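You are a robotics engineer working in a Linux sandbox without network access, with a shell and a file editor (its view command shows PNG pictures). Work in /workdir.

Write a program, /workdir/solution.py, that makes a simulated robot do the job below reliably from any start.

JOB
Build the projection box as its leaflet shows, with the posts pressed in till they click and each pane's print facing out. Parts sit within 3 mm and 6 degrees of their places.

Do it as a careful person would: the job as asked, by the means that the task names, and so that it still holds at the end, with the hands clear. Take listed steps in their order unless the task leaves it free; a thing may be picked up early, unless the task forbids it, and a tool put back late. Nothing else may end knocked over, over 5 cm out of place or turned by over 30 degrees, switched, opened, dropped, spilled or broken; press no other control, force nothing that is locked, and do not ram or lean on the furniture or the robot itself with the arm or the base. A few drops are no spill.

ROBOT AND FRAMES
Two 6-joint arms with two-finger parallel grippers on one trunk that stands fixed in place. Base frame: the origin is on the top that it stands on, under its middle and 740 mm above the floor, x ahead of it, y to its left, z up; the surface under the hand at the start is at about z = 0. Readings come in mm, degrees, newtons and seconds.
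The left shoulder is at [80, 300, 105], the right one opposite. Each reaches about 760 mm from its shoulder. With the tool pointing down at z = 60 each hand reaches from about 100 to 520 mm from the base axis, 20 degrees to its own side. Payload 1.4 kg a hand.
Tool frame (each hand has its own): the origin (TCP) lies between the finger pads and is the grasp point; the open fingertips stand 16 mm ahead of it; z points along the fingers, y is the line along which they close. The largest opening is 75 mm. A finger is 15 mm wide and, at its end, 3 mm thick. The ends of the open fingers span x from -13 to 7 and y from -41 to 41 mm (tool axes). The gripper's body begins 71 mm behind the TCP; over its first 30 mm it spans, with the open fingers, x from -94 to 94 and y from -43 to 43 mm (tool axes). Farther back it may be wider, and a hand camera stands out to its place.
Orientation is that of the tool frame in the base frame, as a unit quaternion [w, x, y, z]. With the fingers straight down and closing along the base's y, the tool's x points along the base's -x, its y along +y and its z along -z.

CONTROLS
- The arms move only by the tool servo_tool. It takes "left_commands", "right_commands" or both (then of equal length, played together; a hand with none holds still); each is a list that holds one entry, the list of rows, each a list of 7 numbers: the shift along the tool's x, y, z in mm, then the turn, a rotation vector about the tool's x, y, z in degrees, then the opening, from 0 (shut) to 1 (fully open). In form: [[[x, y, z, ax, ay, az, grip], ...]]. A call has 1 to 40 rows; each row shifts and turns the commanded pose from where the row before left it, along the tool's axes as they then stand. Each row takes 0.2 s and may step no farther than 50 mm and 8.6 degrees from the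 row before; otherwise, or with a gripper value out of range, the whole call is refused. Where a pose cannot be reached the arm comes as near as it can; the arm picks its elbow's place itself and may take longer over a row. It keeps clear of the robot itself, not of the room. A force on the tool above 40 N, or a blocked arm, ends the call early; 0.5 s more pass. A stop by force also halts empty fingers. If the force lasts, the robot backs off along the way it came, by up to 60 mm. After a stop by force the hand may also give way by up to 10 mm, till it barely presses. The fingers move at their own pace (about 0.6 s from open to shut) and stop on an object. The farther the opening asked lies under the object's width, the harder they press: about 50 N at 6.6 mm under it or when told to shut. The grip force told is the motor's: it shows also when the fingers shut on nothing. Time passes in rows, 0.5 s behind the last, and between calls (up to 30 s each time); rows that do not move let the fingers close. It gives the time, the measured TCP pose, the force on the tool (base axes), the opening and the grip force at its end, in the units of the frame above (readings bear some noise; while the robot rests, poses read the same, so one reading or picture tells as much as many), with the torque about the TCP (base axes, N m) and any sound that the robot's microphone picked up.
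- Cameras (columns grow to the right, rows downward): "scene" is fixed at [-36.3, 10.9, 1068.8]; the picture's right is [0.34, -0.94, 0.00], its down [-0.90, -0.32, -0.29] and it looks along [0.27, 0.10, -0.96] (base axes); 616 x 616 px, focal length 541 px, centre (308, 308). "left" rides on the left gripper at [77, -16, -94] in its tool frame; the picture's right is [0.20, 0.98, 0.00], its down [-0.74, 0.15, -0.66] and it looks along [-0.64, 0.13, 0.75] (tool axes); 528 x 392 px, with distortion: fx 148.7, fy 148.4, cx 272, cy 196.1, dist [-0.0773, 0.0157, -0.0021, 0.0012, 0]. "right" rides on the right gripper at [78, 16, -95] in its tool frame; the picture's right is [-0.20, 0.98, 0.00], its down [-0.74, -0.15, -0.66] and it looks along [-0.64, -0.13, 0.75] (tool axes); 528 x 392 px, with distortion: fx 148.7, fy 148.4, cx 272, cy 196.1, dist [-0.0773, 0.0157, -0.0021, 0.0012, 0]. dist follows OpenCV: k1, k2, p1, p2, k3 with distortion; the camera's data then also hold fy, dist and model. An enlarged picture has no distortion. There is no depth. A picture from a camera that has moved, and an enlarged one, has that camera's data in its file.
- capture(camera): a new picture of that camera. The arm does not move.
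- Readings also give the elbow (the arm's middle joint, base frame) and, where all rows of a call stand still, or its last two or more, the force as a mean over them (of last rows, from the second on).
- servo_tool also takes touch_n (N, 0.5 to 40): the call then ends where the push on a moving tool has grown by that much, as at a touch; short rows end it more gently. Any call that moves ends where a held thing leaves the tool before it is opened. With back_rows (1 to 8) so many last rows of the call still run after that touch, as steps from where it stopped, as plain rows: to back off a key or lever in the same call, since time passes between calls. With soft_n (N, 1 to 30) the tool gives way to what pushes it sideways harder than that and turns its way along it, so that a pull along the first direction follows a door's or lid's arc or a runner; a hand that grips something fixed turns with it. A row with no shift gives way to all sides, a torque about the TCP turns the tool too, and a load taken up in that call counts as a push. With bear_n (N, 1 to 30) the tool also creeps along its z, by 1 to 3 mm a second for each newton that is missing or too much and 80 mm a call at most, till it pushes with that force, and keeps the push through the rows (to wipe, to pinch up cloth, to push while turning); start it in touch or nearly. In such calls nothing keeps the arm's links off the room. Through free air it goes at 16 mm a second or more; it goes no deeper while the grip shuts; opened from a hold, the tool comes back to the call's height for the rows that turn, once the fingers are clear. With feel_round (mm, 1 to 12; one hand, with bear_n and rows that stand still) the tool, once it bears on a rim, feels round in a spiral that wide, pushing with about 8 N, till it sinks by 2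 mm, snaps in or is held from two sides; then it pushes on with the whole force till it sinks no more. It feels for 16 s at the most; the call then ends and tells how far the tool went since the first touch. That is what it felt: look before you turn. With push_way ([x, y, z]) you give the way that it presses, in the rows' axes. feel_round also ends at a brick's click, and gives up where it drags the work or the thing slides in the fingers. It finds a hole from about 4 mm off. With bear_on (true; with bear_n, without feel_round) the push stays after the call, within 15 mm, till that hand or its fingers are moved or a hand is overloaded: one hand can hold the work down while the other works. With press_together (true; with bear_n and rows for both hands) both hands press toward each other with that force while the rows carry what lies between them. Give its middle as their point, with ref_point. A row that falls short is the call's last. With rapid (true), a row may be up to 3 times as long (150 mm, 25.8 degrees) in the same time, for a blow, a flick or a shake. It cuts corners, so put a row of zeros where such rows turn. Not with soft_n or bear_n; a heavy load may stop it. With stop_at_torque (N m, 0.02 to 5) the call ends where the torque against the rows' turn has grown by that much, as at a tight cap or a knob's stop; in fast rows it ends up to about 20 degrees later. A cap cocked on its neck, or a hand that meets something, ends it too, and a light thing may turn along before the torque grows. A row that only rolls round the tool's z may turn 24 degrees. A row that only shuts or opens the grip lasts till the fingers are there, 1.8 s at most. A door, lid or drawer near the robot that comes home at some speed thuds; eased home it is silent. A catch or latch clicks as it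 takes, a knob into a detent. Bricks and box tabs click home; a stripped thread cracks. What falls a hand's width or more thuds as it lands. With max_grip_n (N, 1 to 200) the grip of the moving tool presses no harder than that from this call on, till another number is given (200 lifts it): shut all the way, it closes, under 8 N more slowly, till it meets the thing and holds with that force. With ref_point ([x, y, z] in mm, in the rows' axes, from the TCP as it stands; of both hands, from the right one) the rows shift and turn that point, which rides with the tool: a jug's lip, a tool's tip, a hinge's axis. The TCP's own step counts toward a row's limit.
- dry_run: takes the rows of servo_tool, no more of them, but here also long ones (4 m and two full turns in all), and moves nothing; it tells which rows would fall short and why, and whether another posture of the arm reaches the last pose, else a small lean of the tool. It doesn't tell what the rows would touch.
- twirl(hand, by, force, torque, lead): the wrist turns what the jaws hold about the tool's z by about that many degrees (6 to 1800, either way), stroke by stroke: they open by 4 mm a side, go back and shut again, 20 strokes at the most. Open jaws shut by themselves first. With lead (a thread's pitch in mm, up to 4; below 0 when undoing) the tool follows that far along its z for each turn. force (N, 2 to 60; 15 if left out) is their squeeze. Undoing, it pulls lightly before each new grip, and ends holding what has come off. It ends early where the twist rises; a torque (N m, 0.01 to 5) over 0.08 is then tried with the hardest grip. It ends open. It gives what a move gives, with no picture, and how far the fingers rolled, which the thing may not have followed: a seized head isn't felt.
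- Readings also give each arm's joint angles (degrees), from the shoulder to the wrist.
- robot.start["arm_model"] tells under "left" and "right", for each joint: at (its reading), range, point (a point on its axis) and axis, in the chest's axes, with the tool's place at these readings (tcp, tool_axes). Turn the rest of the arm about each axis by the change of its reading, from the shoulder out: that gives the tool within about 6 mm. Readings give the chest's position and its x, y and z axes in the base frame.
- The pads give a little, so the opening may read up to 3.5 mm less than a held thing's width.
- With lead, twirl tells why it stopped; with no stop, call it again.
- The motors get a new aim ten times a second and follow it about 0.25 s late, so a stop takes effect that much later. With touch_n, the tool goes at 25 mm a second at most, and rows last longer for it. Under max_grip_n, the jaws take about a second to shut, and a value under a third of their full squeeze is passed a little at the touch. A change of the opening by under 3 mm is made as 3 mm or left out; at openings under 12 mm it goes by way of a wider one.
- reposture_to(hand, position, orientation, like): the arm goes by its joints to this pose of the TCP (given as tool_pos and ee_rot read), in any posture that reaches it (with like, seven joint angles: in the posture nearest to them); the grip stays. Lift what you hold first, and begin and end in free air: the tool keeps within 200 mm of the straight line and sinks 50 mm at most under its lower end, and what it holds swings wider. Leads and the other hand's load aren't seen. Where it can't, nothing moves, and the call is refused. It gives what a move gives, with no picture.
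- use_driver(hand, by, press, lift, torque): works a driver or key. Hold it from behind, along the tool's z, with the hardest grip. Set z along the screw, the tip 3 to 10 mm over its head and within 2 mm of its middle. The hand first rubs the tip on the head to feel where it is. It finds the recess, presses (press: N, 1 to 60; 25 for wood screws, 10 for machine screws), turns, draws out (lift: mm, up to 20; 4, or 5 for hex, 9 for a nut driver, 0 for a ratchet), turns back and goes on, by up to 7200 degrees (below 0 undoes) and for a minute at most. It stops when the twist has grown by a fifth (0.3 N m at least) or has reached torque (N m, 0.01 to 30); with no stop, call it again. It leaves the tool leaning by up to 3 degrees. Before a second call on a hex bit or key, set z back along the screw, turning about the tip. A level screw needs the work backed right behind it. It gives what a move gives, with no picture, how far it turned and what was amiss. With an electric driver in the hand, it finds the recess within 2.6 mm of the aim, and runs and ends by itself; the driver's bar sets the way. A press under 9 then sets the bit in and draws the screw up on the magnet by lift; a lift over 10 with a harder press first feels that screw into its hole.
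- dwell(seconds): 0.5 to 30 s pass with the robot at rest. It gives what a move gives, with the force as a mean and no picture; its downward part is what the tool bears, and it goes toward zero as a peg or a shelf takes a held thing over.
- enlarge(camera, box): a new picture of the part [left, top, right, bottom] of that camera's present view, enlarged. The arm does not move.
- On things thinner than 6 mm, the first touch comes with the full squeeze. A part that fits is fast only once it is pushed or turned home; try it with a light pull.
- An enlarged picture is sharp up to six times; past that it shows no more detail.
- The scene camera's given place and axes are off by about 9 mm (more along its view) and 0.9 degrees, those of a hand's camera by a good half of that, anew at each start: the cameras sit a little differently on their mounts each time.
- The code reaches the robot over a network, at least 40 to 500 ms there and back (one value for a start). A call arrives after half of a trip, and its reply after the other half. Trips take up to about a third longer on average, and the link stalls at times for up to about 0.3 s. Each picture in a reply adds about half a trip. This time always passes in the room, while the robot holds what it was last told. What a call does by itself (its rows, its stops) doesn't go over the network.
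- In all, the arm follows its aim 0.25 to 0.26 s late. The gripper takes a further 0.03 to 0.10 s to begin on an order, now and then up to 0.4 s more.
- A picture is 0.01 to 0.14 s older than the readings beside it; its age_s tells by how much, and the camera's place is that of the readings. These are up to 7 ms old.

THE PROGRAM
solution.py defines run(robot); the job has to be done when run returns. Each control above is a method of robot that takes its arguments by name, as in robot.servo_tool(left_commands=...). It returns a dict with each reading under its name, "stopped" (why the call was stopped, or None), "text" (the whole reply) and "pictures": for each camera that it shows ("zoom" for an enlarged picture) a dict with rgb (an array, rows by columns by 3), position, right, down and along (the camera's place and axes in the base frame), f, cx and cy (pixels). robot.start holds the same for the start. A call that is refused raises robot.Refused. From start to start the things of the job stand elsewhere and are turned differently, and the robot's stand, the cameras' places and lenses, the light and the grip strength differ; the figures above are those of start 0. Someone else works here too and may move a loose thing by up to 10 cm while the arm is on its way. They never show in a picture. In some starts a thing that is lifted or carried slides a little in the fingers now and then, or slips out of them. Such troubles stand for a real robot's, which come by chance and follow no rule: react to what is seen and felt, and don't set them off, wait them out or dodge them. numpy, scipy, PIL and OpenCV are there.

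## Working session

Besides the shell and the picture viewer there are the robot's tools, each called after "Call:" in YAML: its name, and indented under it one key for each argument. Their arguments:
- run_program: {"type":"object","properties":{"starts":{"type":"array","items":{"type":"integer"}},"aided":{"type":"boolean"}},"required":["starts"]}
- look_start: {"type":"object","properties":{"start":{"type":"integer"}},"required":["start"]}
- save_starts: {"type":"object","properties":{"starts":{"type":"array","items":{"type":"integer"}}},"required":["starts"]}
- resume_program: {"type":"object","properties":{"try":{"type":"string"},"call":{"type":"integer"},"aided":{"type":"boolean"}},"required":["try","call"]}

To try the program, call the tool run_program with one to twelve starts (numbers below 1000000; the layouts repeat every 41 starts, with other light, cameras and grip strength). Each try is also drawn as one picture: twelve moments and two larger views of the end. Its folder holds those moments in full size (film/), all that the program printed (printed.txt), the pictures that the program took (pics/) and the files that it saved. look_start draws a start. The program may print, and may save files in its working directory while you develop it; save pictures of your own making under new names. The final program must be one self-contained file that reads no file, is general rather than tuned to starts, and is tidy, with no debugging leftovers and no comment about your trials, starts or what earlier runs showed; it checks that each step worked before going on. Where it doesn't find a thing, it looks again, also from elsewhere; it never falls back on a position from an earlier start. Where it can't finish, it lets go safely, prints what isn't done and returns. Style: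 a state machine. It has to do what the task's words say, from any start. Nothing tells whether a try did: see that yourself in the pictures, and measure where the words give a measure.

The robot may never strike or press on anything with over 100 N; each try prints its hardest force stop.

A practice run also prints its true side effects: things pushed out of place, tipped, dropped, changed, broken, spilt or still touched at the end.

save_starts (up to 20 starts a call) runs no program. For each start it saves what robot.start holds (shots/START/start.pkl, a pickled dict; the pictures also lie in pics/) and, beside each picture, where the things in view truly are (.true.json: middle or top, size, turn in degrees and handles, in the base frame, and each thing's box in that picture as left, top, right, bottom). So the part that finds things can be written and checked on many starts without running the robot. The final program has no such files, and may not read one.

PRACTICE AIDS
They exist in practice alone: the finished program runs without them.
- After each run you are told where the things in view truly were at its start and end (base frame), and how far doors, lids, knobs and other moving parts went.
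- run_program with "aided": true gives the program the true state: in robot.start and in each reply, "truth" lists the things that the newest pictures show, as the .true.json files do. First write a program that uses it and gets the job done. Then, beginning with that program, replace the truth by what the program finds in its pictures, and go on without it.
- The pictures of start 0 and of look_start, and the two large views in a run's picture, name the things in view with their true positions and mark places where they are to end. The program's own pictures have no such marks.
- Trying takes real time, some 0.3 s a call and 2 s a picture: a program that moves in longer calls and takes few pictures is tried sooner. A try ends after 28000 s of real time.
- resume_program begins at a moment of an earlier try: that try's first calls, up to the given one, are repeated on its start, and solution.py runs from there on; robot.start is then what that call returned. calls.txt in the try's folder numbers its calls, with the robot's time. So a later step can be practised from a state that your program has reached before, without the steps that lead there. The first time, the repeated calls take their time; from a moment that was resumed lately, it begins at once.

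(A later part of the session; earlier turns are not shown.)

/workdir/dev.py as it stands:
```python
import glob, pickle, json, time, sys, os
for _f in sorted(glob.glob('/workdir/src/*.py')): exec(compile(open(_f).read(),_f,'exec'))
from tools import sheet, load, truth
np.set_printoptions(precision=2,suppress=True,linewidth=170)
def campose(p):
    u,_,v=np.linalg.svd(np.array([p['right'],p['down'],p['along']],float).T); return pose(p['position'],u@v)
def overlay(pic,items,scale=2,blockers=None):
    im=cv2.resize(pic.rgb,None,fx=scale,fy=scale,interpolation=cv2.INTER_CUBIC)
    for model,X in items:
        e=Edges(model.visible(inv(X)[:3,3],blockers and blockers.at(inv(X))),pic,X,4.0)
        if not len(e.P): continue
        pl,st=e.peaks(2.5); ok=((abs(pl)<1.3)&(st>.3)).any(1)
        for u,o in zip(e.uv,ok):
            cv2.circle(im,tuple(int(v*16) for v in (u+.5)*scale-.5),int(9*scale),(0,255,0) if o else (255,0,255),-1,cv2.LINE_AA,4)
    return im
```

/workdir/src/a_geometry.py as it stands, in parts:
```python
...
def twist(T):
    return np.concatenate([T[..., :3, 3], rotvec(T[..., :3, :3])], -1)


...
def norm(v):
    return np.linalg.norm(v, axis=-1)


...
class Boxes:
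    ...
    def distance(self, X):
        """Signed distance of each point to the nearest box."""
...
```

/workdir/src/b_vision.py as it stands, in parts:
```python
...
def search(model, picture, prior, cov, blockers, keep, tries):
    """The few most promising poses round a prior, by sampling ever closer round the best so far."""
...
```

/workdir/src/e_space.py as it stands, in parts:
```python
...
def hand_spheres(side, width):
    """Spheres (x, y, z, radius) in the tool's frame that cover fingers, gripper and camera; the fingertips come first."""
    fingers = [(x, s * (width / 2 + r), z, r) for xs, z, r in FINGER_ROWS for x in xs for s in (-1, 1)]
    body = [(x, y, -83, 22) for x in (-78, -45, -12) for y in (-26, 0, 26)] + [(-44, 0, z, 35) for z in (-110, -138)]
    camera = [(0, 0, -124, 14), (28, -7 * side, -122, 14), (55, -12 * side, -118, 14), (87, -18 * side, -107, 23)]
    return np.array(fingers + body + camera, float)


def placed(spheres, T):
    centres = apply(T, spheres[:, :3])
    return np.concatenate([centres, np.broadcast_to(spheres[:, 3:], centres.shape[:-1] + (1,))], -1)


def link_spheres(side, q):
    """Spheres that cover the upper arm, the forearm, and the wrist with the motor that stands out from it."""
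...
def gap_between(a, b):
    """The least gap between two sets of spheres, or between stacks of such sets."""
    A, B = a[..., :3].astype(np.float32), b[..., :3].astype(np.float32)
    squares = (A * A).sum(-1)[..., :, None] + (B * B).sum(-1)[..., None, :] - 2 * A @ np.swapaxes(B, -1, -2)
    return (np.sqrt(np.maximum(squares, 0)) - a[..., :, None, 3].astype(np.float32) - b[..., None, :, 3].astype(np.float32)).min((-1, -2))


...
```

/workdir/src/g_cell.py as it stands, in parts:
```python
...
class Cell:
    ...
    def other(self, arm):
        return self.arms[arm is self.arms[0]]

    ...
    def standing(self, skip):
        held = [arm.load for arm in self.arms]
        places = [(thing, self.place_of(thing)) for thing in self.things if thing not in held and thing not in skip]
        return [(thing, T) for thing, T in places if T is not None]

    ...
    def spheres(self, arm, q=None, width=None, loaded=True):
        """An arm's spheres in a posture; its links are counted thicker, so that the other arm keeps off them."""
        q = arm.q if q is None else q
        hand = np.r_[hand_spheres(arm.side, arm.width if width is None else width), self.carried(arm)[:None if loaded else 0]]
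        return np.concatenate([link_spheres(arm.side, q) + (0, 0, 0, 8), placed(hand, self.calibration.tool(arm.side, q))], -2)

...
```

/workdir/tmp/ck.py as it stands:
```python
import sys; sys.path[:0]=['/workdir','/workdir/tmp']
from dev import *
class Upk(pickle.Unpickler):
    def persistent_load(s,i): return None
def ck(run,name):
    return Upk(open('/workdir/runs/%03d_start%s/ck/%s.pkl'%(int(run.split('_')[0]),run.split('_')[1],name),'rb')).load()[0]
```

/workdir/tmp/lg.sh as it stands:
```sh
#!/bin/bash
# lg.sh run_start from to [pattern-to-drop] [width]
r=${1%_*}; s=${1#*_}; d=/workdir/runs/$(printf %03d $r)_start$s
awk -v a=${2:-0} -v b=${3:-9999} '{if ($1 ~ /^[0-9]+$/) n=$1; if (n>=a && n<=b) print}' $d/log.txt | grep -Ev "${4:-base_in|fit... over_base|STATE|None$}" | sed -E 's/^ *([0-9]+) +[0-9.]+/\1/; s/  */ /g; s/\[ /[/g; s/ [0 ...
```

```bash
cd /workdir; tmp/lg.sh 41_14 361 480 "base_in|fit... over_base|fit... spot|stops so" 150 | head -120
```

```text
361 STATE choose (real 1469 s)
361 plan green pane ([('l', 14, 45), ('r', 157, 150), ('l', 91, 20)], 9.1)
361 STATE locate (real 1470 s)
366 fit140 sight l green pane share 0.97 n 287 moved [1.6 2.4 1.2 1.3 -0.4 -0.2] d 278
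366 sight true error (2 0 1, 0 0)
366 plan green pane ([('l', 14, 45), ('r', 157, 150), ('l', 91, 20)], 9.1)
366 STATE pick (real 1481 s)
369 fit141 sight l green pane share 0.90 n 140 moved [0.3 -0.3 1.2 -0.1 0. 0.2] d 228
369 sight true error (2 0 2, 0 0)
374 fingers left 0.0 6.2 [-1. 2. 0.]
376 fit142 in_hand l green pane share 0.91 n 189 moved [0.2 -0.9 -0.4 -0.5 0.5 -0.3] d 167
376 STATE carry (real 1500 s)
376 plan green pane ([('l', 14, 45), ('r', 157, 150), ('l', 91, 20)], 9.1)
376 STATE pass_on (real 1501 s)
379 fit143 in_hand l green pane share 0.90 n 190 moved [0.4 0.4 -0.6 0.2 -0. 0. ] d 168
382 fit144 sight r green pane share 0.69 n 210 moved [4.1 -1.5 1.6 -0. -0.6 -0.1] d 135
382 sight true error (2 2 0, -18 0)BAD
390 fingers right 0.0 2.2 [1. -0. 0.]
391 fingers left 21.0 21.2 [-0. -0. -0.]
393 fit145 in_hand r green pane share 0.67 n 210 moved [-2.1 -0.7 -1.7 -0. 0.3 0.3] d 77
394 fit146 in_hand r green pane share 0.70 n 201 moved [-2.1 -1.3 -2.6 -1.5 1.3 -0.3] d 77
394 STATE carry (real 1549 s)
394 plan green pane ([('r', 157, 150), ('l', 91, 20)], 5.5)
394 STATE pass_on (real 1550 s)
397 fit147 in_hand r green pane share 0.75 n 209 moved [-0.1 -0.1 -0.2 -0. -0. 0. ] d 77
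401 fit148 sight l green pane share 0.90 n 178 moved [0.9 4.3 1.5 0.6 -0.5 -0.3] d 227
401 sight true error (1 1 -3, -17 0)BAD
408 fingers left 0.0 6.3 [0. 0. -0.]
409 fingers right 17.0 17.2 [0. 0. -0.]
411 fit149 in_hand l green pane share 0.90 n 208 moved [-1. 0.1 -0.6 -0.1 0.1 0.1] d 179
411 STATE carry (real 1600 s)
411 plan green pane ([('l', 91, 20)], 1.6)
411 STATE present (real 1600 s)
415 fit150 in_hand l green pane share 0.81 n 201 moved [-0.1 -0. -0.2 0.1 -0. -0.2] d 180
415 arrive True gaps [0.5 0.5 131. ] rot [1. 0.1 -0.3] F [-1. -1. -0.] w 6.2
419 hover gaps [1.3 1.7 108.4] rot [0.4 -0. 0.2] F [-1. -0. -0.] w 6.2
419 STATE align (real 1644 s)
421 over_base left [-0.2 0.4 109.1] [-0.4 -0.1 -0.3] sig [0.7 0.3 1.5 0.3 0.3 0.3]
423 over_base right [0.8 1.7 109.8] [0.1 -1.1 0.3] sig [0.3 1.4 1.2 0.3 0.3 0.4]
423 gauge gaps [-0.3 1.5 110.6] rot [-0.2 -0.5 -0.1] F [-1. -0. -0.] w 6.2
424 nudge [0. 1.08 0. 0. 0.1 0. ] [0.04 1.35 0.08 -0.04 0.06 0.02]
425 nudge [0. -0.08 0. 0. 0. 0. ] [0.03 -0.26 -0.01 0.04 0. 0.01]
426 nudge [0. 0. 0. 0. 0.1 0. ] [-0.07 -0.01 0.01 0.01 0.02 0.01]
427 nudge [0. 0.27 0. -0.12 0. 0. ] [-0.09 0.25 0.03 -0.03 -0.01 -0.04]
428 nudge [0. 0. 0. -0.12 0. 0. ] [0.01 0.03 -0.02 -0.14 0. 0. ]
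429 nudge [0. 0.07 0. 0. 0. 0. ] [0. 0. 0. 0. 0. 0.]
430 nudge [0. 0.07 0. 0. 0. 0. ] [0.01 0. -0. -0. -0.01 0.01]
431 nudge [0. 0.07 0. 0. 0. 0. ] [0.02 -0.01 0.01 0.01 -0.01 0.01]
432 nudge [0. 0.05 0. 0. 0. 0. ] [-0.01 0. 0.02 -0. 0.01 -0.01]
433 nudge [0. 0.02 0. 0. 0. 0. ] [-0.02 0.01 0.01 0. 0.01 -0.01]
434 nudge [0. -0.02 0. 0. 0. 0. ] [0.02 -0.01 -0.01 -0. -0.01 0.01]
435 nudge [0. 0.02 0. 0. 0. 0. ] [-0.02 0.03 -0. 0.02 0. -0.01]
436 nudge [0. -0.03 0. 0. 0. 0. ] [-0.09 -0.03 -0. -0.02 -0.01 -0.09]
437 nudge [0. 0. 0. 0. -0.14 0. ] [0.05 0.04 -0.04 -0.01 -0.25 0.09]
437 align False gaps [-0.7 0.2 105.7] rot [1.2 -0.5 0. ] F [0. -0. -0.] w 6.2
437 align landing [[-0.7, -0.4], [-0.8, -0.6]]
439 hover gaps [-0.8 0.6 109. ] rot [0.2 -0.1 -0.5] F [1. 0. -1.] w 6.2
441 over_base left [0.2 0.2 107.2] [0.3 0.3 -0.5] sig [0.7 0.3 1.5 0.3 0.4 0.3]
443 over_base right [1.2 1. 108. ] [0.5 -0.9 -0.1] sig [0.3 1.4 1.2 0.3 0.3 0.4]
443 gauge gaps [0.1 0.9 108.8] rot [0.4 -0.2 -0.4] F [1. 0. -1.] w 6.2
444 nudge [0. 0.77 0. 0. 0. 0.13] [0.07 1.02 0.09 0.02 0. 0.03]
445 nudge [0. -0.27 0. 0. 0.22 0.41] [0.11 -0.12 -0.03 0.02 0.31 0.51]
446 nudge [0. -0.15 0. 0. 0. 0. ] [0.01 -0.01 -0.01 -0. -0.04 -0.04]
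447 nudge [0. -0.11 0. 0. 0. 0. ] [0. -0.03 0.02 -0.02 0. 0. ]
448 nudge [0. -0.11 0. 0. 0. 0. ] [0.02 -0.27 -0. 0.01 0.01 0.01]
449 nudge [0. 0.11 0. 0. 0. 0. ] [-0.03 0.03 0. 0.02 0.01 -0.02]
450 nudge [0. 0.05 0. 0. 0. 0. ] [0.03 0.01 0.01 -0.01 -0.01 0.02]
451 nudge [0. 0.03 0. 0. 0. 0. ] [-0.05 0.01 -0. -0.01 0.01 0.03]
452 nudge [0. 0.05 0. 0. 0. 0. ] [-0.09 -0.03 0.01 -0.02 -0. -0.04]
453 nudge [0. 0. 0. 0. 0. 0.11] [-0.09 0.01 -0. 0. 0.01 -0.05]
454 nudge [0. 0. 0. 0. -0.16 0. ] [0.06 -0.02 0.05 0. -0.26 0.06]
455 nudge [0. 0. 0. 0. 0.14 0. ] [-0.12 0.02 -0.02 -0.01 0.15 -0.12]
456 nudge [0. 0. 0. 0. 0. 0.28] [-0.04 0. 0.02 -0. 0.02 0.24]
457 nudge [0. 0. 0. 0. -0.1 0. ] [0.05 0.01 -0.04 0.02 -0.23 -0. ]
457 align False gaps [-0.6 1.2 106.4] rot [1.1 -0.1 0.1] F [0. -1. -0.] w 6.2
457 align landing [[-0.6, 0.4], [-0.9, 0.2]]
459 hover gaps [-0.8 1.9 109.7] rot [0.1 -0. -0.3] F [-0. 1. -0.] w 6.2
461 over_base left [-0.4 0.9 108.5] [0. 0.5 -0.3] sig [0.7 0.3 1.5 0.3 0.4 0.3]
463 over_base right [0.7 1.4 109.1] [0.1 -0.7 0.3] sig [0.3 1.4 1.2 0.3 0.3 0.4]
463 gauge gaps [-0.5 1.4 109.8] rot [-0. -0. -0.1] F [-0. 1. -0.] w 6.2
464 nudge [0. 0.92 0. 0. 0.14 0. ] [0.03 1.16 0.05 -0.03 0.06 0.06]
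465 nudge [0. 0. 0. 0. 0.13 0. ] [-0.07 0.01 -0. 0. 0.03 -0.03]
466 nudge [0. -0.04 0. 0. 0. 0. ] [0.14 -0.01 0.01 0.01 0.06 0.01]
467 nudge [0. -0.07 0. 0. 0. 0. ] [0.05 -0.11 -0.02 0. 0.02 0.02]
468 nudge [0. 0. 0. 0. 0.11 0. ] [-0.05 -0. 0.03 -0.03 0.27 -0.04]
469 nudge [0. 0. 0. 0. -0.16 0.14] [0.01 0.03 -0.02 0.02 0. 0.22]
470 nudge [0. 0. 0. 0. -0.18 0. ] [0.11 -0.04 0.06 -0.01 -0.17 0.01]
471 nudge [0. 0. 0. 0. 0.09 0. ] [-0.02 0. -0. -0. 0.07 -0.01]
472 nudge [0. -0.08 0. 0. 0. 0. ] [0.03 -0.2 0.01 -0. 0.04 0. ]
473 nudge [0. 0. 0. 0. 0. 0.09] [-0.08 0. 0.02 0. 0. 0.18]
474 nudge [0. 0.04 0. 0. 0. 0. ] [-0.03 0. 0.02 -0. 0.01 -0.02]
475 nudge [0. 0.2 0. -0.11 0. 0. ] [0.02 0.08 -0.01 -0.08 -0.01 0.01]
476 nudge [0. 0.11 0. 0. 0. 0. ] [-0.06 -0. 0. 0. -0.02 -0.02]
477 nudge [0. 0.09 0. 0. 0. 0. ] [0.06 0.02 0. 0.03 0.01 0.02]
477 align False gaps [0.2 0.9 106.3] rot [0.9 -0.4 0.1] F [-0. 0. -0.] w 6.2
477 align landing [[0.3, 0.2], [-0.0, 0.0]]
479 hover gaps [0.4 1. 108.5] rot [0.2 -0.2 0. ] F [-0. 0. -1.] w 6.2
```

```bash
cd /workdir; tmp/lg.sh 41_14 795 821 "base_in|fit... over_base|nudge" 220 | head -50; tmp/lg.sh 41_30 0 9999 "None$|nudge|landing|base_in|fit... over_base|fit... spot|stops so" | grep -E "TROUBLE|PRINT|STATE choose"
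```

```text
795 over_base right [0.9 0.7 -0. ] [0.2 -0.4 0.1] sig [1.3 1.7 1.8 0.5 0.8 1. ]
795 inspect True gaps [-0.5 1.3 33.6] rot [0.1 -0.3 -0.3] F [-1. 0. -2.] w 21.2
795 STATE choose (real 3144 s)
795 plan blue pane ([('r', 57, 59), ('l', 169, 180), ('r', 12, 50)], 7.1)
795 STATE locate (real 3145 s)
800 fit234 sight r blue pane share 0.94 n 331 moved [1.5 1.4 1.2 1.3 0.3 0.1] d 283
800 sight true error (2 0 1, 0 0)
800 plan blue pane ([('r', 57, 59), ('l', 145, 180), ('r', 12, 50)], 7.1)
800 STATE pick (real 3162 s)
803 fit235 sight r blue pane share 0.98 n 126 moved [1.3 -0.1 0. 0.1 -0.2 -0.2] d 222
803 sight true error (1 -1 1, 0 0)
807 fingers right 0.0 6.2 [0. -1. 0.]
809 fit236 in_hand r blue pane share 0.93 n 179 moved [-1.4 -0.8 -9.7 -0.3 -0.1 -0. ] d 150
809 STATE carry (real 3181 s)
809 plan blue pane ([('r', 57, 59), ('l', 145, 180), ('r', 12, 50)], 7.1)
809 STATE pass_on (real 3182 s)
810 text ['heard: thud', 'stopped in row 29 (right hand): the held thing left the tool; the commanded pose is now the measured one']
811 PRINT Setback in the state 'pass_on': stopped in row 29 (right hand): the held thing left the tool; the commanded pose is now the measured one
811 TROUBLE drive:130 < follow:156 < swing:172 < go:142 < travel:150 < hand_over:96 < pass_on:136 < step:30 Trouble
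811 STATE recover (real 3190 s)
813 fingers left 35.2 35.2 [-0. -0. -0.]
813 STATE search (real 3192 s)
814 SHIFT blue pane [165. 145. -50.] 103 tilt 84
815 fit237 spot s blue pane share 0.91 n 260 moved [-28.6 -74.4 -8.4 -5.3 120.3 133. ] d 1206
815 fit238 spot s blue pane share 0.93 n 280 moved [1.4 -3.6 0.4 0.1 0. 0.5] d 1210
816 fit239 spot s blue pane share 0.43 n 351 moved [1.2 -7.8 -1.7 4.7 -6.9 3.1] d 1241
817 fit240 spot s blue pane share 0.92 n 279 moved [15.6 -14.3 3.7 -5.4 -6.8 -2.3] d 1213
817 fit241 spot s blue pane share 0.92 n 279 moved [0.9 -2.5 0.3 0.1 0. 0.4] d 1215
818 fit242 spot s blue pane share 0.59 n 348 moved [-15.8 -10.7 3.2 -5.1 7.9 -4.6] d 1214
818 fit243 spot s blue pane share 0.92 n 279 moved [-13.1 -7.1 0.7 -0.6 0.1 3.4] d 1215
818 spot scene blue pane 0.71 (-1 13 0, -1 0)
818 STATE choose (real 3211 s)
818 plan blue pane None
818 plan blue pane None
818 PRINT Setback in the state 'choose': no way to bring the blue pane to its place
818 TROUBLE make_plan:60 < choose:103 < step:30 Trouble
818 STATE recover (real 3211 s)
819 STATE search (real 3214 s)
819 STATE choose (real 3214 s)
819 plan blue pane None
819 plan blue pane None
819 PRINT Setback in the state 'choose': no way to bring the blue pane to its place
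819 TROUBLE make_plan:60 < choose:103 < step:30 Trouble
819 STATE recover (real 3214 s)
820 STATE search (real 3216 s)
820 STATE choose (real 3216 s)
820 plan blue pane None
820 plan blue pane None
820 PRINT Setback in the state 'choose': no way to bring the blue pane to its place
820 TROUBLE make_plan:60 < choose:103 < step:30 Trouble
84 STATE choose (real 450 s)
130 STATE choose (real 589 s)
172 STATE choose (real 736 s)
213 STATE choose (real 908 s)
257 STATE choose (real 1092 s)
295 STATE choose (real 1282 s)
337 STATE choose (real 1465 s)
390 STATE choose (real 1732 s)
568 PRINT Setback in the state 'back_off': the green pane does not go in
568 TROUBLE back_off:173 < step:30 Trouble
716 PRINT Setback in the state 'back_off': the green pane does not go in
716 TROUBLE back_off:173 < step:30 Trouble
854 PRINT Setback in the state 'back_off': the green pane does not go in
854 TROUBLE back_off:173 < step:30 Trouble
976 PRINT Setback in the state 'back_off': the green pane does not go in
976 TROUBLE back_off:173 < step:30 Trouble
1084 PRINT Setback in the state 'release': the green pane does not sit in its place
1084 TROUBLE release:182 < step:30 Trouble
```

```bash
cd /workdir; grep -H "left the tool\|has left the" runs/*/log.txt | grep PRINT | cut -c1-190; echo; python - <<'E'
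import glob,re,numpy as np
for f in sorted(glob.glob('/workdir/runs/0[34]*/log.txt')):
    out=[]
    for l in open(f):
        m=re.search(r'^\s*(\d+).*in_hand (\w) ([\w ]+?) share ([\d.]+) n (\d+) moved \[(.*?)\]',l)
        if m:
            v=np.array(m.group(6).split(),float)
            if float(m.group(4))>.75 and (np.linalg.norm(v[:3])>5.5): out.append('%s:%s %s'%(m.group(1),m.group(3)[:5],v.round().astype(int)))
    if out: print(f.split('/')[-2],out)
E
```

```text
runs/041_start14/log.txt:811 1882.2 PRINT Setback in the state 'pass_on': stopped in row 29 (right hand): the held thing left the tool; the commanded pose is now the measured one

031_start2 ['45:block [  1  -6 -15  -9  -1   0]']
033_start2 ['120:post [-4  0  5  0  2  0]', '160:post [-4  0 -9  0  2  0]', '206:post [-14   1   5   1   0  -1]']
034_start0 ['369:green [ 5  2  1  2 -3 -1]']
037_start0 ['448:post [ 0 -8 -1  1  0  1]']
038_start3 ['255:post [9 0 8 0 2 1]', '379:post [ 40   1  12   1 -34   0]']
038_start5 ['271:post [  0   1 -10   2   0   0]', '537:top [-4  0 -6  0  2  0]']
038_start8 ['495:green [-9 -1  5  0  9  0]', '558:blue  [-7  0 -2  0  2  0]']
040_start14 ['354:post [  0   5 -36   2   0  -3]']
040_start3 ['321:post [ 0  7 -5  0  1  0]']
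041_start14 ['190:post [-7  2  0  1  3  0]', '194:post [ 7 -1  1  0 -4  0]', '809:blue  [ -1  -1 -10   0   0   0]']
041_start17 ['128:block [  0   1 -25   0   0   0]', '582:green [-10   0  -2   0   6   0]', '724:blue  [-2  2  5  0  0 -1]']
041_start22 ['383:post [  0   0 -34   0   0  -1]', '501:blue  [ 3  0 -4  0 -1  0]']
041_start30 ['1016:green [ 2  0 -6  0  1  0]']
041_start31 ['304:post [-6  0  1  0  2  0]']
041_start4 ['126:block [ 0  1 -7  0  0  0]']
```

```bash
cd /workdir; tmp/lg.sh 41_30 390 570 "base_in|fit... over_base|nudge|STATE|None$|landing" 150 | head -90
```

```text
390 over_base left [-1.2 -1.8 -0.9] [-0.1 -0.1 0.2] sig [1.3 1.4 1.7 0.4 0.6 0.7]
390 inspect True gaps [-0.5 5.1 33.2] rot [1.6 -0.4 -0.2] F [1. -0. -1.] w 21.1
390 plan green pane ([('r', 76, 50), ('l', 125, 59)], 6.2)
395 fit164 sight r green pane share 0.94 n 308 moved [-3.3 -1. -0.2 -0.2 0.6 0.2] d 280
395 sight true error (1 -1 0, 0 0)
395 plan green pane ([('r', 76, 50), ('l', 125, 59)], 6.2)
398 fit165 sight r green pane share 0.84 n 131 moved [-0.1 -0.1 0.6 0.2 0.2 0.3] d 242
398 sight true error (1 -1 0, 0 0)
405 fingers right 0.0 6.1 [1. 0. 0.]
407 fit166 in_hand r green pane share 0.78 n 171 moved [0.2 0.2 2.2 0.2 -0.5 0.1] d 178
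407 plan green pane ([('r', 76, 50), ('l', 125, 59)], 5.7)
410 fit167 in_hand r green pane share 0.87 n 172 moved [-0. -0.2 0.2 -0.2 -0.2 0.1] d 178
413 fit168 sight l green pane share 0.96 n 114 moved [-0.2 -0.2 -2.2 -0. 0.3 -0.1] d 240
413 sight true error (1 0 0, 0 0)
420 fingers left 0.0 6.1 [-0. 1. -0.]
421 fingers right 21.0 21.1 [-0. -0. -1.]
423 fit169 in_hand l green pane share 0.95 n 133 moved [-0.3 -0.9 0.2 -0.3 -1. -0.2] d 166
423 plan green pane ([('l', 125, 59)], 2.6)
428 fit170 in_hand l green pane share 0.94 n 105 moved [0. -0. 0.2 0.1 0.1 0.1] d 166
428 arrive True gaps [3.5 2. 144. ] rot [1. -0.5 -0.9] F [1. 1. -0.] w 6.1
432 hover gaps [1.1 1.5 96.9] rot [1.3 -1.4 -0.1] F [0. -1. 0.] w 6.1
434 over_base left [0.2 1.7 96.1] [1.7 -1.2 0.5] sig [3.3 0.3 1.8 0.4 3. 0.5]
436 over_base right [1.7 -0.9 95.5] [-0.3 -1.4 0.4] sig [0.9 1.3 1.3 0.5 0.5 0.5]
436 gauge gaps [0.2 -0.3 96.9] rot [-0.3 -1.4 0.3] F [0. -1. 0.] w 6.1
446 align True gaps [-0.1 0.9 105.9] rot [-0.5 0. 0.3] F [0. 1. 0.] w 6.1
448 over_base left [-1. 3.5 105.2] [0.9 0.3 0.4] sig [2.6 0.3 1.7 0.4 2.9 0.5]
450 over_base right [-0.6 2.2 105.5] [-0.6 -0.5 -0.1] sig [0.5 1.2 1.1 0.4 0.3 0.4]
450 gauge gaps [-1.1 2.3 105.9] rot [-0.6 -0.1 0. ] F [0. 1. 0.] w 6.1
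460 align True gaps [-0.2 -0.4 105.5] rot [-1.1 -0.5 0.4] F [-0. 1. -0.] w 6.1
462 over_base left [-0.3 0.7 104.5] [-0. -0.3 0.7] sig [2.6 0.3 1.6 0.4 2.9 0.4]
464 over_base right [0.3 -0.2 104.6] [-0.9 -1. 0.4] sig [0.5 1.2 1.1 0.4 0.3 0.4]
464 gauge gaps [-0.3 0. 105.1] rot [-0.9 -0.6 0.4] F [-0. 1. -0.] w 6.1
472 align True gaps [0.4 0.6 106.5] rot [-0.8 -0.8 0. ] F [0. 1. 0.] w 6.1
473 peck False gaps [0.8 0.3 98.6] rot [-0.4 -1.6 0.1] F [-0. 3. 1.] w 6.1
474 press left 3.0 [338. -169.6 107.8] [1. -2. 3.] False
474 coax True gaps [-0.5 2. 89.8] rot [0.6 -1.9 -0.4] F [1. -2. 3.] w 6.1
475 lower gaps [-1.4 0.4 6.3] rot [-0.1 0.3 -0.2] F [-2. -1. 7.] w 6.1
476 press left 6 [336.2 -172.1 22.2] [0. -0. 9.] False
477 press left 12 [333.2 -170.9 19.3] [1. -3. 15.] False
478 press False gaps [-2.8 1.7 6.8] rot [-0.1 0.3 -0.5] F [1. 0. 1.] w 6.1
481 hover gaps [0.4 3.7 110.6] rot [0.2 0. -0.4] F [0. 0. -0.] w 6.1
481 back_off gaps [0.4 3.7 110.6] rot [0.2 0. -0.4] F [0. 0. -0.] w 6.1
483 over_base left [2.5 2.3 109.9] [1.7 0.3 -0.1] sig [2.8 0.3 2.1 0.4 3.6 0.5]
485 over_base right [3.2 1.8 109.8] [0.4 -0.7 -0.2] sig [0.5 1.2 1.1 0.4 0.3 0.4]
485 gauge gaps [2.4 2. 110.6] rot [0.4 -0.2 -0.3] F [0. 0. -0.] w 6.1
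487 align True gaps [-0.2 -0.4 104.4] rot [0.5 -0.2 -0.1] F [-0. -2. 0.] w 6.1
489 over_base left [-0.9 0.8 104.1] [1.1 0.3 0.1] sig [2.5 0.3 1.9 0.4 3. 0.4]
491 over_base right [-0.1 0.2 103.4] [0.5 -0.5 -0.1] sig [0.5 1.2 1.1 0.4 0.3 0.4]
491 gauge gaps [-0.9 0.5 104.1] rot [0.5 -0.1 -0.1] F [-0. -2. 0.] w 6.1
495 align True gaps [0.2 0.2 105.3] rot [0.4 0.1 0.2] F [-1. 3. 0.] w 6.1
496 peck False gaps [0.1 0.3 98.5] rot [0.7 -0.6 0.2] F [-1. 2. 0.] w 6.1
497 press left 3.0 [337.8 -169.5 107.5] [1. -1. 2.] False
497 coax True gaps [-0.4 2.2 89.5] rot [1.4 -1.2 -0.1] F [1. -1. 2.] w 6.1
498 lower gaps [-2.4 1.3 6.7] rot [-0.4 -0.2 -0.5] F [-2. -2. 8.] w 6.1
499 press left 6 [337.7 -171. 22.6] [1. 1. 8.] False
500 press left 12 [336. -169.5 19.7] [1. -2. 15.] False
501 press False gaps [-2.5 0.8 7.4] rot [-0.6 -0. -0.5] F [2. -2. 3.] w 6.1
504 hover gaps [2.4 2.7 109.6] rot [0.6 -0.3 -0.1] F [0. -1. 0.] w 6.1
504 back_off gaps [2.4 2.7 109.6] rot [0.6 -0.3 -0.1] F [0. -1. 0.] w 6.1
508 over_base left [3.2 2.5 109.6] [0.9 -0. 0. ] sig [2.9 0.4 2.7 0.4 4.3 0.5]
510 over_base right [3.4 3. 108.5] [1.2 -0.2 -0. ] sig [0.3 1.5 0.4 0.8 0.3 0.8]
510 gauge gaps [3.2 2.9 108.7] rot [1.4 -0. 0.1] F [0. -1. 0.] w 6.1
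512 align True gaps [0.5 -1.3 105.8] rot [0.8 -0.3 0. ] F [-1. 3. 0.] w 6.1
514 over_base left [1. -1.9 106.6] [0.2 -0.5 -0. ] sig [2.8 0.3 1.8 0.4 3.5 0.5]
516 over_base right [0.7 -1.6 106.9] [0.4 -0.3 -0.2] sig [0.3 1.5 0.5 0.7 0.3 0.7]
516 gauge gaps [1. -1.6 106.8] rot [0.4 -0.4 -0.1] F [-1. 3. 0.] w 6.1
522 align True gaps [0.1 -1.3 105.2] rot [0.7 -0.5 -0.3] F [-0. -1. 0.] w 6.1
523 peck False gaps [0.1 -0.9 100. ] rot [1. -1. -0.3] F [0. 1. 1.] w 6.1
524 press left 3.0 [339.1 -169. 103.3] [1. 1. 1.] False
524 coax True gaps [0.4 1.1 85.3] rot [2.4 -2.1 -0.5] F [1. 1. 1.] w 6.1
525 lower gaps [-0.3 -1.1 8.4] rot [-0.6 0.5 0. ] F [0. -6. 6.] w 6.1
526 press left 6 [340.6 -169.8 23.8] [1. -3. 9.] False
527 press left 12 [339. -168.3 20.8] [2. -4. 16.] False
528 press False gaps [0.3 -2.3 8.3] rot [-0.8 0.5 0. ] F [0. -2. 2.] w 6.1
531 hover gaps [2.1 1.4 109.4] rot [0.1 -0.3 -0.3] F [0. 1. -1.] w 6.1
531 back_off gaps [2.1 1.4 109.4] rot [0.1 -0.3 -0.3] F [0. 1. -1.] w 6.1
533 over_base left [1.5 2.3 109. ] [0.9 -0.1 -0.1] sig [2.8 0.3 2.5 0.4 3.9 0.5]
535 over_base right [1.6 2.5 107.9] [0.7 -0.2 -0.5] sig [0.3 1.5 0.4 0.8 0.3 0.7]
535 gauge gaps [1.6 2.3 108.1] rot [1.1 -0.1 -0.1] F [0. 1. -1.] w 6.1
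537 align True gaps [0.9 1.4 107. ] rot [0.9 -0.1 0. ] F [1. 0. 0.] w 6.1
539 over_base left [1.1 1.1 107.8] [1. -0.1 0.1] sig [2.6 0.3 1.7 0.4 3.1 0.4]
541 over_base right [1.3 1.1 107.4] [0.5 -0.1 -0.2] sig [0.3 1.5 0.4 0.7 0.3 0.7]
541 gauge gaps [1.1 1.1 107.5] rot [0.6 -0.1 0. ] F [1. 0. 0.] w 6.1
541 align True gaps [1.1 1.1 107.5] rot [0.6 -0.1 0. ] F [1. 0. 0.] w 6.1
542 peck False gaps [0.8 1.1 99.4] rot [1. -0.9 0.1] F [-0. 2. -0.] w 6.1
543 press left 3.0 [338. -169.1 115.7] [1. 0. 3.] False
543 coax False gaps [-0. 2.1 97.7] rot [1.2 -1.1 -0.2] F [1. 0. 3.] w 6.1
546 back_off gaps [0.7 0.7 99. ] rot [1. -0.9 0.1] F [-0. -0. -1.] w 6.1
548 over_base left [0.5 2.8 97.9] [3.6 -0.6 0.2] sig [3.3 0.3 2.1 0.4 3.8 0.5]
550 over_base right [0.7 1.2 98.8] [1.1 -0.9 -0.2] sig [0.3 1.5 0.5 0.7 0.3 0.6]
```

```bash
cd /workdir; tmp/lg.sh 41_30 1040 1100 "base_in|nudge|STATE|None$|landing" 150 | tail -32; ls runs/041_start30/ runs/041_start30/film
```

```text
1055 arrive True gaps [2.7 1. 133.8] rot [0.6 0.1 -0.1] F [-0. -1. -0.] w 6.1
1059 hover gaps [1.3 -0.6 99.2] rot [0.7 -1. 0.2] F [0. -1. -1.] w 6.1
1061 fit372 over_base l green pane share 0.94 n 294 moved [0.2 0.2 0.5 0.1 0.1 -0.2] d 114
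1061 over_base left [1.1 -0.4 99.7] [0.6 -0.9 0. ] sig [1. 0.4 0.8 0.3 0.8 0.4]
1063 fit374 over_base r green pane share 0.94 n 506 moved [-0.1 -0.7 -0.5 -0.7 0.1 -0.2] d 230
1063 over_base right [2. -0.6 98.7] [0.7 -1.7 0.1] sig [0.4 1.4 0.9 0.4 0.3 0.4]
1063 gauge gaps [1.2 -0.4 99.3] rot [0.6 -1.2 -0. ] F [0. -1. -1.] w 6.1
1065 align True gaps [0.4 0.5 103.8] rot [0.4 -0.5 -0.1] F [1. -3. 2.] w 6.1
1067 fit376 over_base l green pane share 0.91 n 285 moved [-0. 0.5 0.4 0.3 0.4 0.3] d 115
1067 over_base left [-0.1 0.5 104.1] [-0. -0.2 0.1] sig [1. 0.4 0.8 0.3 0.8 0.4]
1069 fit378 over_base r green pane share 0.95 n 465 moved [-0.5 -0.5 -0.1 -0.5 0.1 0.2] d 227
1069 over_base right [0.9 0. 103.7] [0.3 -0.9 0.1] sig [0.4 1.4 0.8 0.5 0.3 0.4]
1069 gauge gaps [-0. 0.2 104.2] rot [0.2 -0.4 0. ] F [1. -3. 2.] w 6.1
1069 align True gaps [-0. 0.2 104.2] rot [0.2 -0.4 0. ] F [1. -3. 2.] w 6.1
1070 peck False gaps [-0. 0.7 98.4] rot [0.6 -0.9 -0. ] F [-0. 0. -0.] w 6.1
1071 press left 3.0 [339.2 -167.5 100.8] [2. -2. 2.] False
1071 coax True gaps [1.2 0.9 82.8] rot [1.5 -2.1 -0. ] F [2. -2. 2.] w 6.1
1072 lower gaps [0.7 -0.7 1.2] rot [0. -0. 0.4] F [2. -5. 2.] w 6.1
1073 press left 6 [339.3 -167.9 16.9] [0. -1. 7.] False
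1074 press True gaps [0.9 -0.9 1.1] rot [-0.1 -0.1 0.4] F [0. -2. 1.] w 6.1
1075 fingers left 21.0 21.1 [0. -1. 0.]
1077 SHIFT green pane [24. 375. 10.] -100 tilt 0
1078 fit380 over_base l green pane share 0.00 n 0 moved [0. 0. 0. 0. 0. 0.] d 132
1080 fit382 over_base r green pane share 0.85 n 316 moved [-1.7 -2.6 -2.4 0.7 -0.4 0.9] d 295
1080 over_base right [2.6 -1.7 -2.4] [0.4 0.7 0.9] sig [1.3 1.8 1.9 0.6 0.9 1.2]
1080 inspect False gaps [0.8 0.3 27.9] rot [0.3 -0.5 0.4] F [0. 1. -2.] w 21.1
1082 fit384 over_base l green pane share 0.00 n 0 moved [0. 0. 0. 0. 0. 0.] d 132
1084 fit386 over_base r green pane share 0.86 n 316 moved [-1.6 -2.6 -2.4 0.7 -0.5 1. ] d 295
1084 over_base right [2.6 -1.6 -2.4] [0.5 0.7 1. ] sig [1.3 1.8 1.9 0.6 0.9 1.2]
1084 inspect False gaps [0.8 0.3 27.9] rot [0.3 -0.5 0.4] F [0. 1. -2.] w 21.1
1084 PRINT Setback in the state 'release': the green pane does not sit in its place
1084 TROUBLE release:182 < step:30 Trouble
runs/041_start30/:
calls.txt
ck
film
film.png
fits
log.txt
pics
printed.txt
solution.py

runs/041_start30/film:
00_0s.png
01_73s.png
02_134s.png
03_272s.png
04_449s.png
05_783s.png
06_974s.png
07_1341s.png
08_1666s.png
09_2291s.png
10_2676s.png
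11_2981s.png
```

View /workdir/runs/041_start30/film.png

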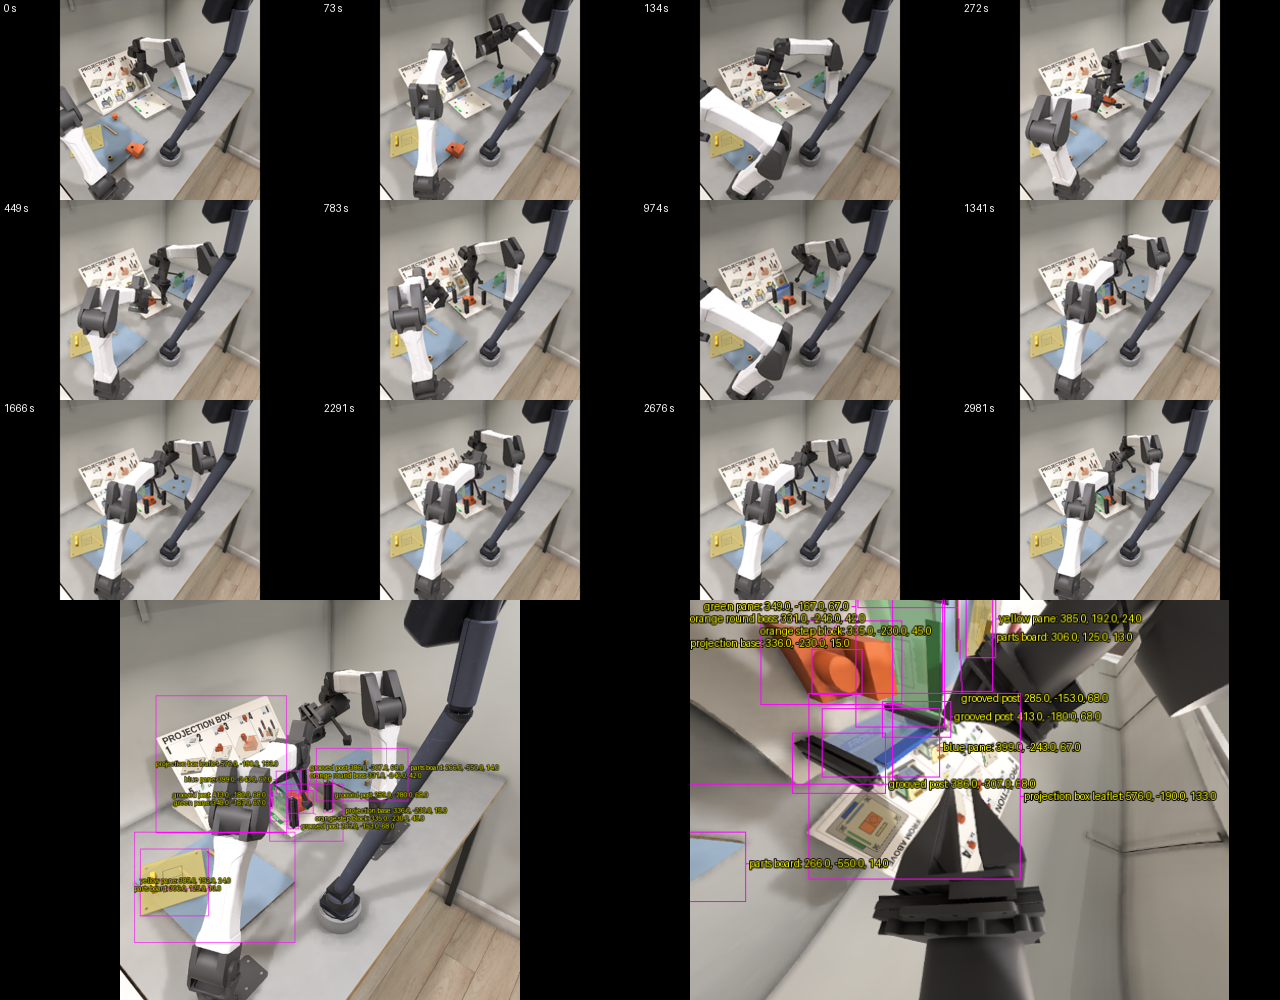

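```bash
cd /workdir; ls runs/041_start30/ck | sort -n | awk -F_ '$1>420 && $1<720' | tr '\n' ' '; cat > tmp/t1.py <<'E'
from ck import *
for name in sys.argv[2:]:
    job=ck(sys.argv[1],name); cell=job.cell; m=job.mounting; arm=m.arm
    print(name,'q',arm.q.round(),'grasp',arm.grasp,'G',twist(inv(arm.hold)).round(0), 'hold diff',twist(m.hold@inv(arm.hold)).round(1))
    hand=placed(hand_spheres(arm.side,arm.width),arm.tool); raw=hand_spheres(arm.side,arm.width)
    for t,T in cell.standing(()):
        d=t.shape.solid.at(T).distance(hand[:,:3])-hand[:,3]
        L=link_spheres(arm.side,arm.q); dl=t.shape.solid.at(T).distance(L[:,:3])-L[:,3]
        if min(d.min(),dl.min())<30: print('  ',t.name,T[:3,3].round(),'hand',d.min().round(1),raw[d.argmin()],'link',dl.min().round(1),dl.argmin())
    print('   other arm',gap_between(cell.spheres(arm),cell.spheres(cell.other(arm))))
E
cd tmp; python t1.py 41_30 475_press 498_press
```

```text
423_carry.pkl 423_present.pkl 432_align.pkl 472_insert.pkl 475_press.pkl 478_back_off.pkl 481_align.pkl 495_insert.pkl 498_press.pkl 501_back_off.pkl 506_align.pkl 522_insert.pkl 525_press.pkl 528_back_off.pkl 531_align.pkl 541_insert.pkl 543_back_off.pkl 546_align.pkl 559_insert.pkl 562_press.pkl 565_back_off.pkl 568_recover.pkl 572_carry.pkl 572_present.pkl 572_search.pkl 579_align.pkl 598_insert.pkl 601_press.pkl 604_back_off.pkl 607_align.pkl 623_insert.pkl 626_press.pkl 629_back_off.pkl 634_align.pkl 657_insert.pkl 660_press.pkl 663_back_off.pkl 666_align.pkl 677_insert.pkl 680_press.pkl 683_back_off.pkl 686_align.pkl 707_insert.pkl 710_press.pkl 713_back_off.pkl 716_recover.pkl 719_carry.pkl 719_present.pkl 719_search.pkl 475_press q [ 72.  31.  81.  27. 137.  43.] grasp 125 G [  33.    1.   86. -155.   -0.   91.] hold diff [ 1.9 -1.6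 -1.3  0.  -1.4  0.3]
   post [ 277. -155.   18.] hand 1.0 [ -4.    14.05 -28.    11.  ] link 86.7 13
   other arm 81.38695
498_press q [ 72.  31.  81.  26. 137.  42.] grasp 125 G [  33.    1.   86. -155.   -0.   91.] hold diff [ 1.5 -0.6 -0.3 -0.2 -1.2  0.3]
   post [ 277. -155.   18.] hand -0.5 [ -4.    14.05 -28.    11.  ] link 88.1 13
   other arm 82.03752
```

```bash
cd /workdir; tmp/lg.sh 41_30 570 1055 "base_in|fit... over_base|nudge|STATE|None$|landing|over_base|gauge|align|peck|coax|press left|back_off g|fingers|in_hand|sight" 150 | head -70
```

```text
572 plan green pane ([('l', 125, 59)], 4.1)
575 arrive True gaps [2.6 2.1 147.7] rot [1.3 0.1 -0.5] F [0. 0. 0.] w 6.1
579 hover gaps [1.6 0.5 98.9] rot [1.4 -1.3 -0.1] F [1. 0. -0.] w 6.1
601 lower gaps [0.2 -0.6 7.9] rot [-0.2 -0. -0. ] F [-0. -5. 5.] w 6.1
604 press False gaps [-0.6 -0.3 7.9] rot [-0.2 0.1 -0.2] F [-1. -0. 1.] w 6.1
607 hover gaps [2.5 4. 109.5] rot [0.3 -0.1 -0.4] F [-0. -2. 1.] w 6.1
607 back_off gaps [2.5 4. 109.5] rot [0.3 -0.1 -0.4] F [-0. -2. 1.] w 6.1
626 lower gaps [-0.2 -0.1 8.2] rot [-0.6 -0.3 0.2] F [-2. -2. 8.] w 6.1
629 press False gaps [-0.5 -0.5 8.7] rot [-0.6 -0.2 0.1] F [-2. -1. 1.] w 6.1
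632 hover gaps [2.7 1.2 108.2] rot [0.5 -0.8 -0. ] F [0. 0. 1.] w 6.1
632 back_off gaps [2.7 1.2 108.2] rot [0.5 -0.8 -0. ] F [0. 0. 1.] w 6.1
660 lower gaps [-0.7 0.3 8.5] rot [-0.6 -0. 0.1] F [-0. -2. 7.] w 6.1
663 press False gaps [2.6 -3.2 8.7] rot [-0.5 -0.2 0.2] F [0. -2. 2.] w 6.1
666 hover gaps [3.6 1.6 108.6] rot [0.4 -0.6 -0.2] F [-1. 0. -0.] w 6.1
666 back_off gaps [3.6 1.6 108.6] rot [0.4 -0.6 -0.2] F [-1. 0. -0.] w 6.1
680 lower gaps [-0.6 0.4 7.5] rot [-0.6 -0.2 0.2] F [-0. -0. 8.] w 6.1
683 press False gaps [-0.6 -0.2 7.8] rot [-0.6 -0.1 0.1] F [0. 1. 1.] w 6.1
686 hover gaps [1.7 2.1 110.9] rot [0.3 -0.4 -0.2] F [-0. 1. 1.] w 6.1
686 back_off gaps [1.7 2.1 110.9] rot [0.3 -0.4 -0.2] F [-0. 1. 1.] w 6.1
710 lower gaps [-0.7 -0. 8.8] rot [-0.8 0.1 0.1] F [-1. -1. 7.] w 6.1
713 press False gaps [-0.8 -0.5 9.2] rot [-0.8 0.2 0.1] F [-0. 0. 1.] w 6.1
716 hover gaps [4.7 2.2 108. ] rot [0.4 -0.9 -0. ] F [1. 0. 1.] w 6.1
716 back_off gaps [4.7 2.2 108. ] rot [0.4 -0.9 -0. ] F [1. 0. 1.] w 6.1
716 PRINT Setback in the state 'back_off': the green pane does not go in
716 TROUBLE back_off:173 < step:30 Trouble
719 plan green pane ([('l', 125, 59)], 5.8)
722 arrive True gaps [2.5 1.2 145.3] rot [0.9 0.4 -0.4] F [-1. 1. -0.] w 6.1
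726 hover gaps [1.2 0.6 96.7] rot [1.4 -1.2 -0.2] F [0. 0. -1.] w 6.1
741 lower gaps [1. -2. 8.2] rot [-0.2 0.4 0.1] F [-1. -2. 9.] w 6.1
744 press False gaps [-0.5 -1.3 9. ] rot [-0.4 0.6 -0.3] F [0. -5. 4.] w 6.1
747 hover gaps [3.1 4. 108.5] rot [0.6 -0.5 -0.3] F [1. 0. 0.] w 6.1
747 back_off gaps [3.1 4. 108.5] rot [0.6 -0.5 -0.3] F [1. 0. 0.] w 6.1
769 lower gaps [-0.6 0.3 9.1] rot [-0.6 -0.4 -0.1] F [-1. -3. 8.] w 6.1
772 press False gaps [-0.6 -0.7 9.4] rot [-0.7 -0.2 -0.2] F [-0. -2. 3.] w 6.1
775 hover gaps [3.1 1.2 106.4] rot [0.3 -0.5 0.1] F [-0. -1. 0.] w 6.1
775 back_off gaps [3.1 1.2 106.4] rot [0.3 -0.5 0.1] F [-0. -1. 0.] w 6.1
797 lower gaps [-0.5 0.4 10.2] rot [-0.7 -0.1 0.3] F [-2. -0. 8.] w 6.2
800 press False gaps [-0.7 -0.2 10.8] rot [-0.7 -0.1 0.2] F [-0. 2. 1.] w 6.1
803 hover gaps [1.8 1.9 108.3] rot [0.3 -0.4 -0. ] F [0. 0. -1.] w 6.1
803 back_off gaps [1.8 1.9 108.3] rot [0.3 -0.4 -0. ] F [0. 0. -1.] w 6.1
826 lower gaps [-1.1 1.1 8.9] rot [-0.5 -0.2 -0. ] F [-1. -0. 8.] w 6.2
829 press False gaps [-1.2 0.4 9.6] rot [-0.6 -0.1 -0.1] F [0. -2. 3.] w 6.1
832 hover gaps [2.4 2. 108.1] rot [0.5 -0.6 -0. ] F [-1. 0. -0.] w 6.1
832 back_off gaps [2.4 2. 108.1] rot [0.5 -0.6 -0. ] F [-1. 0. -0.] w 6.1
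848 lower gaps [-0.3 0.2 8.9] rot [-0.5 -0.5 -0.1] F [-1. -0. 7.] w 6.2
851 press False gaps [2.3 -3.4 9.1] rot [-0.5 -0.4 0.3] F [0. -1. 2.] w 6.1
854 hover gaps [2.4 2.3 107.6] rot [0.7 -0.3 0. ] F [1. 0. 1.] w 6.1
854 back_off gaps [2.4 2.3 107.6] rot [0.7 -0.3 0. ] F [1. 0. 1.] w 6.1
854 PRINT Setback in the state 'back_off': the green pane does not go in
854 TROUBLE back_off:173 < step:30 Trouble
857 plan green pane ([('l', 125, 59)], 7.3)
860 arrive True gaps [2.7 0.9 144.8] rot [0.9 0. -0.1] F [-0. 0. 0.] w 6.1
864 hover gaps [4.8 1.5 100.2] rot [1.2 -1.3 0.1] F [-1. 1. -0.] w 6.1
879 lower gaps [1.2 -1.6 9.7] rot [-0.8 -0.1 0.4] F [-2. -0. 9.] w 6.2
882 press False gaps [1. -1.6 9.9] rot [-0.8 -0.3 0.2] F [-2. 2. 1.] w 6.1
885 hover gaps [1.2 3.3 103.6] rot [0.9 -0.5 -0.6] F [1. 1. 0.] w 6.1
885 back_off gaps [1.2 3.3 103.6] rot [0.9 -0.5 -0.6] F [1. 1. 0.] w 6.1
898 lower gaps [-0.4 0.1 8.4] rot [0.1 0.2 0.3] F [-1. 0. 5.] w 6.1
901 press False gaps [1.6 -2.5 9.3] rot [-0.4 0. 0.4] F [-1. -2. 3.] w 6.1
904 hover gaps [2.3 2.8 102.4] rot [0.7 -0.4 -0.3] F [-0. -0. -0.] w 6.1
904 back_off gaps [2.3 2.8 102.4] rot [0.7 -0.4 -0.3] F [-0. -0. -0.] w 6.1
921 lower gaps [-0.2 -0.4 8.1] rot [-0. 0.1 0.1] F [-1. -0. 5.] w 6.1
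924 press False gaps [0.5 -0.9 8.8] rot [-0.1 -0. 0.1] F [1. -2. 2.] w 6.1
927 hover gaps [3.6 3.2 107.4] rot [0.9 -0.4 -0.1] F [-0. -0. -0.] w 6.1
927 back_off gaps [3.6 3.2 107.4] rot [0.9 -0.4 -0.1] F [-0. -0. -0.] w 6.1
939 lower gaps [-0.5 0.3 8.2] rot [-0.8 0.2 0.2] F [-2. -2. 8.] w 6.2
942 press False gaps [-0.1 -0.8 9. ] rot [-0.8 0.2 0.1] F [-0. -1. 3.] w 6.1
945 hover gaps [3.4 1.6 109.4] rot [0.2 -0.2 -0. ] F [-1. -1. 0.] w 6.1
945 back_off gaps [3.4 1.6 109.4] rot [0.2 -0.2 -0. ] F [-1. -1. 0.] w 6.1
970 lower gaps [-0.4 -0.9 9.7] rot [-1. 0.1 0.2] F [-1. -2. 7.] w 6.2
```

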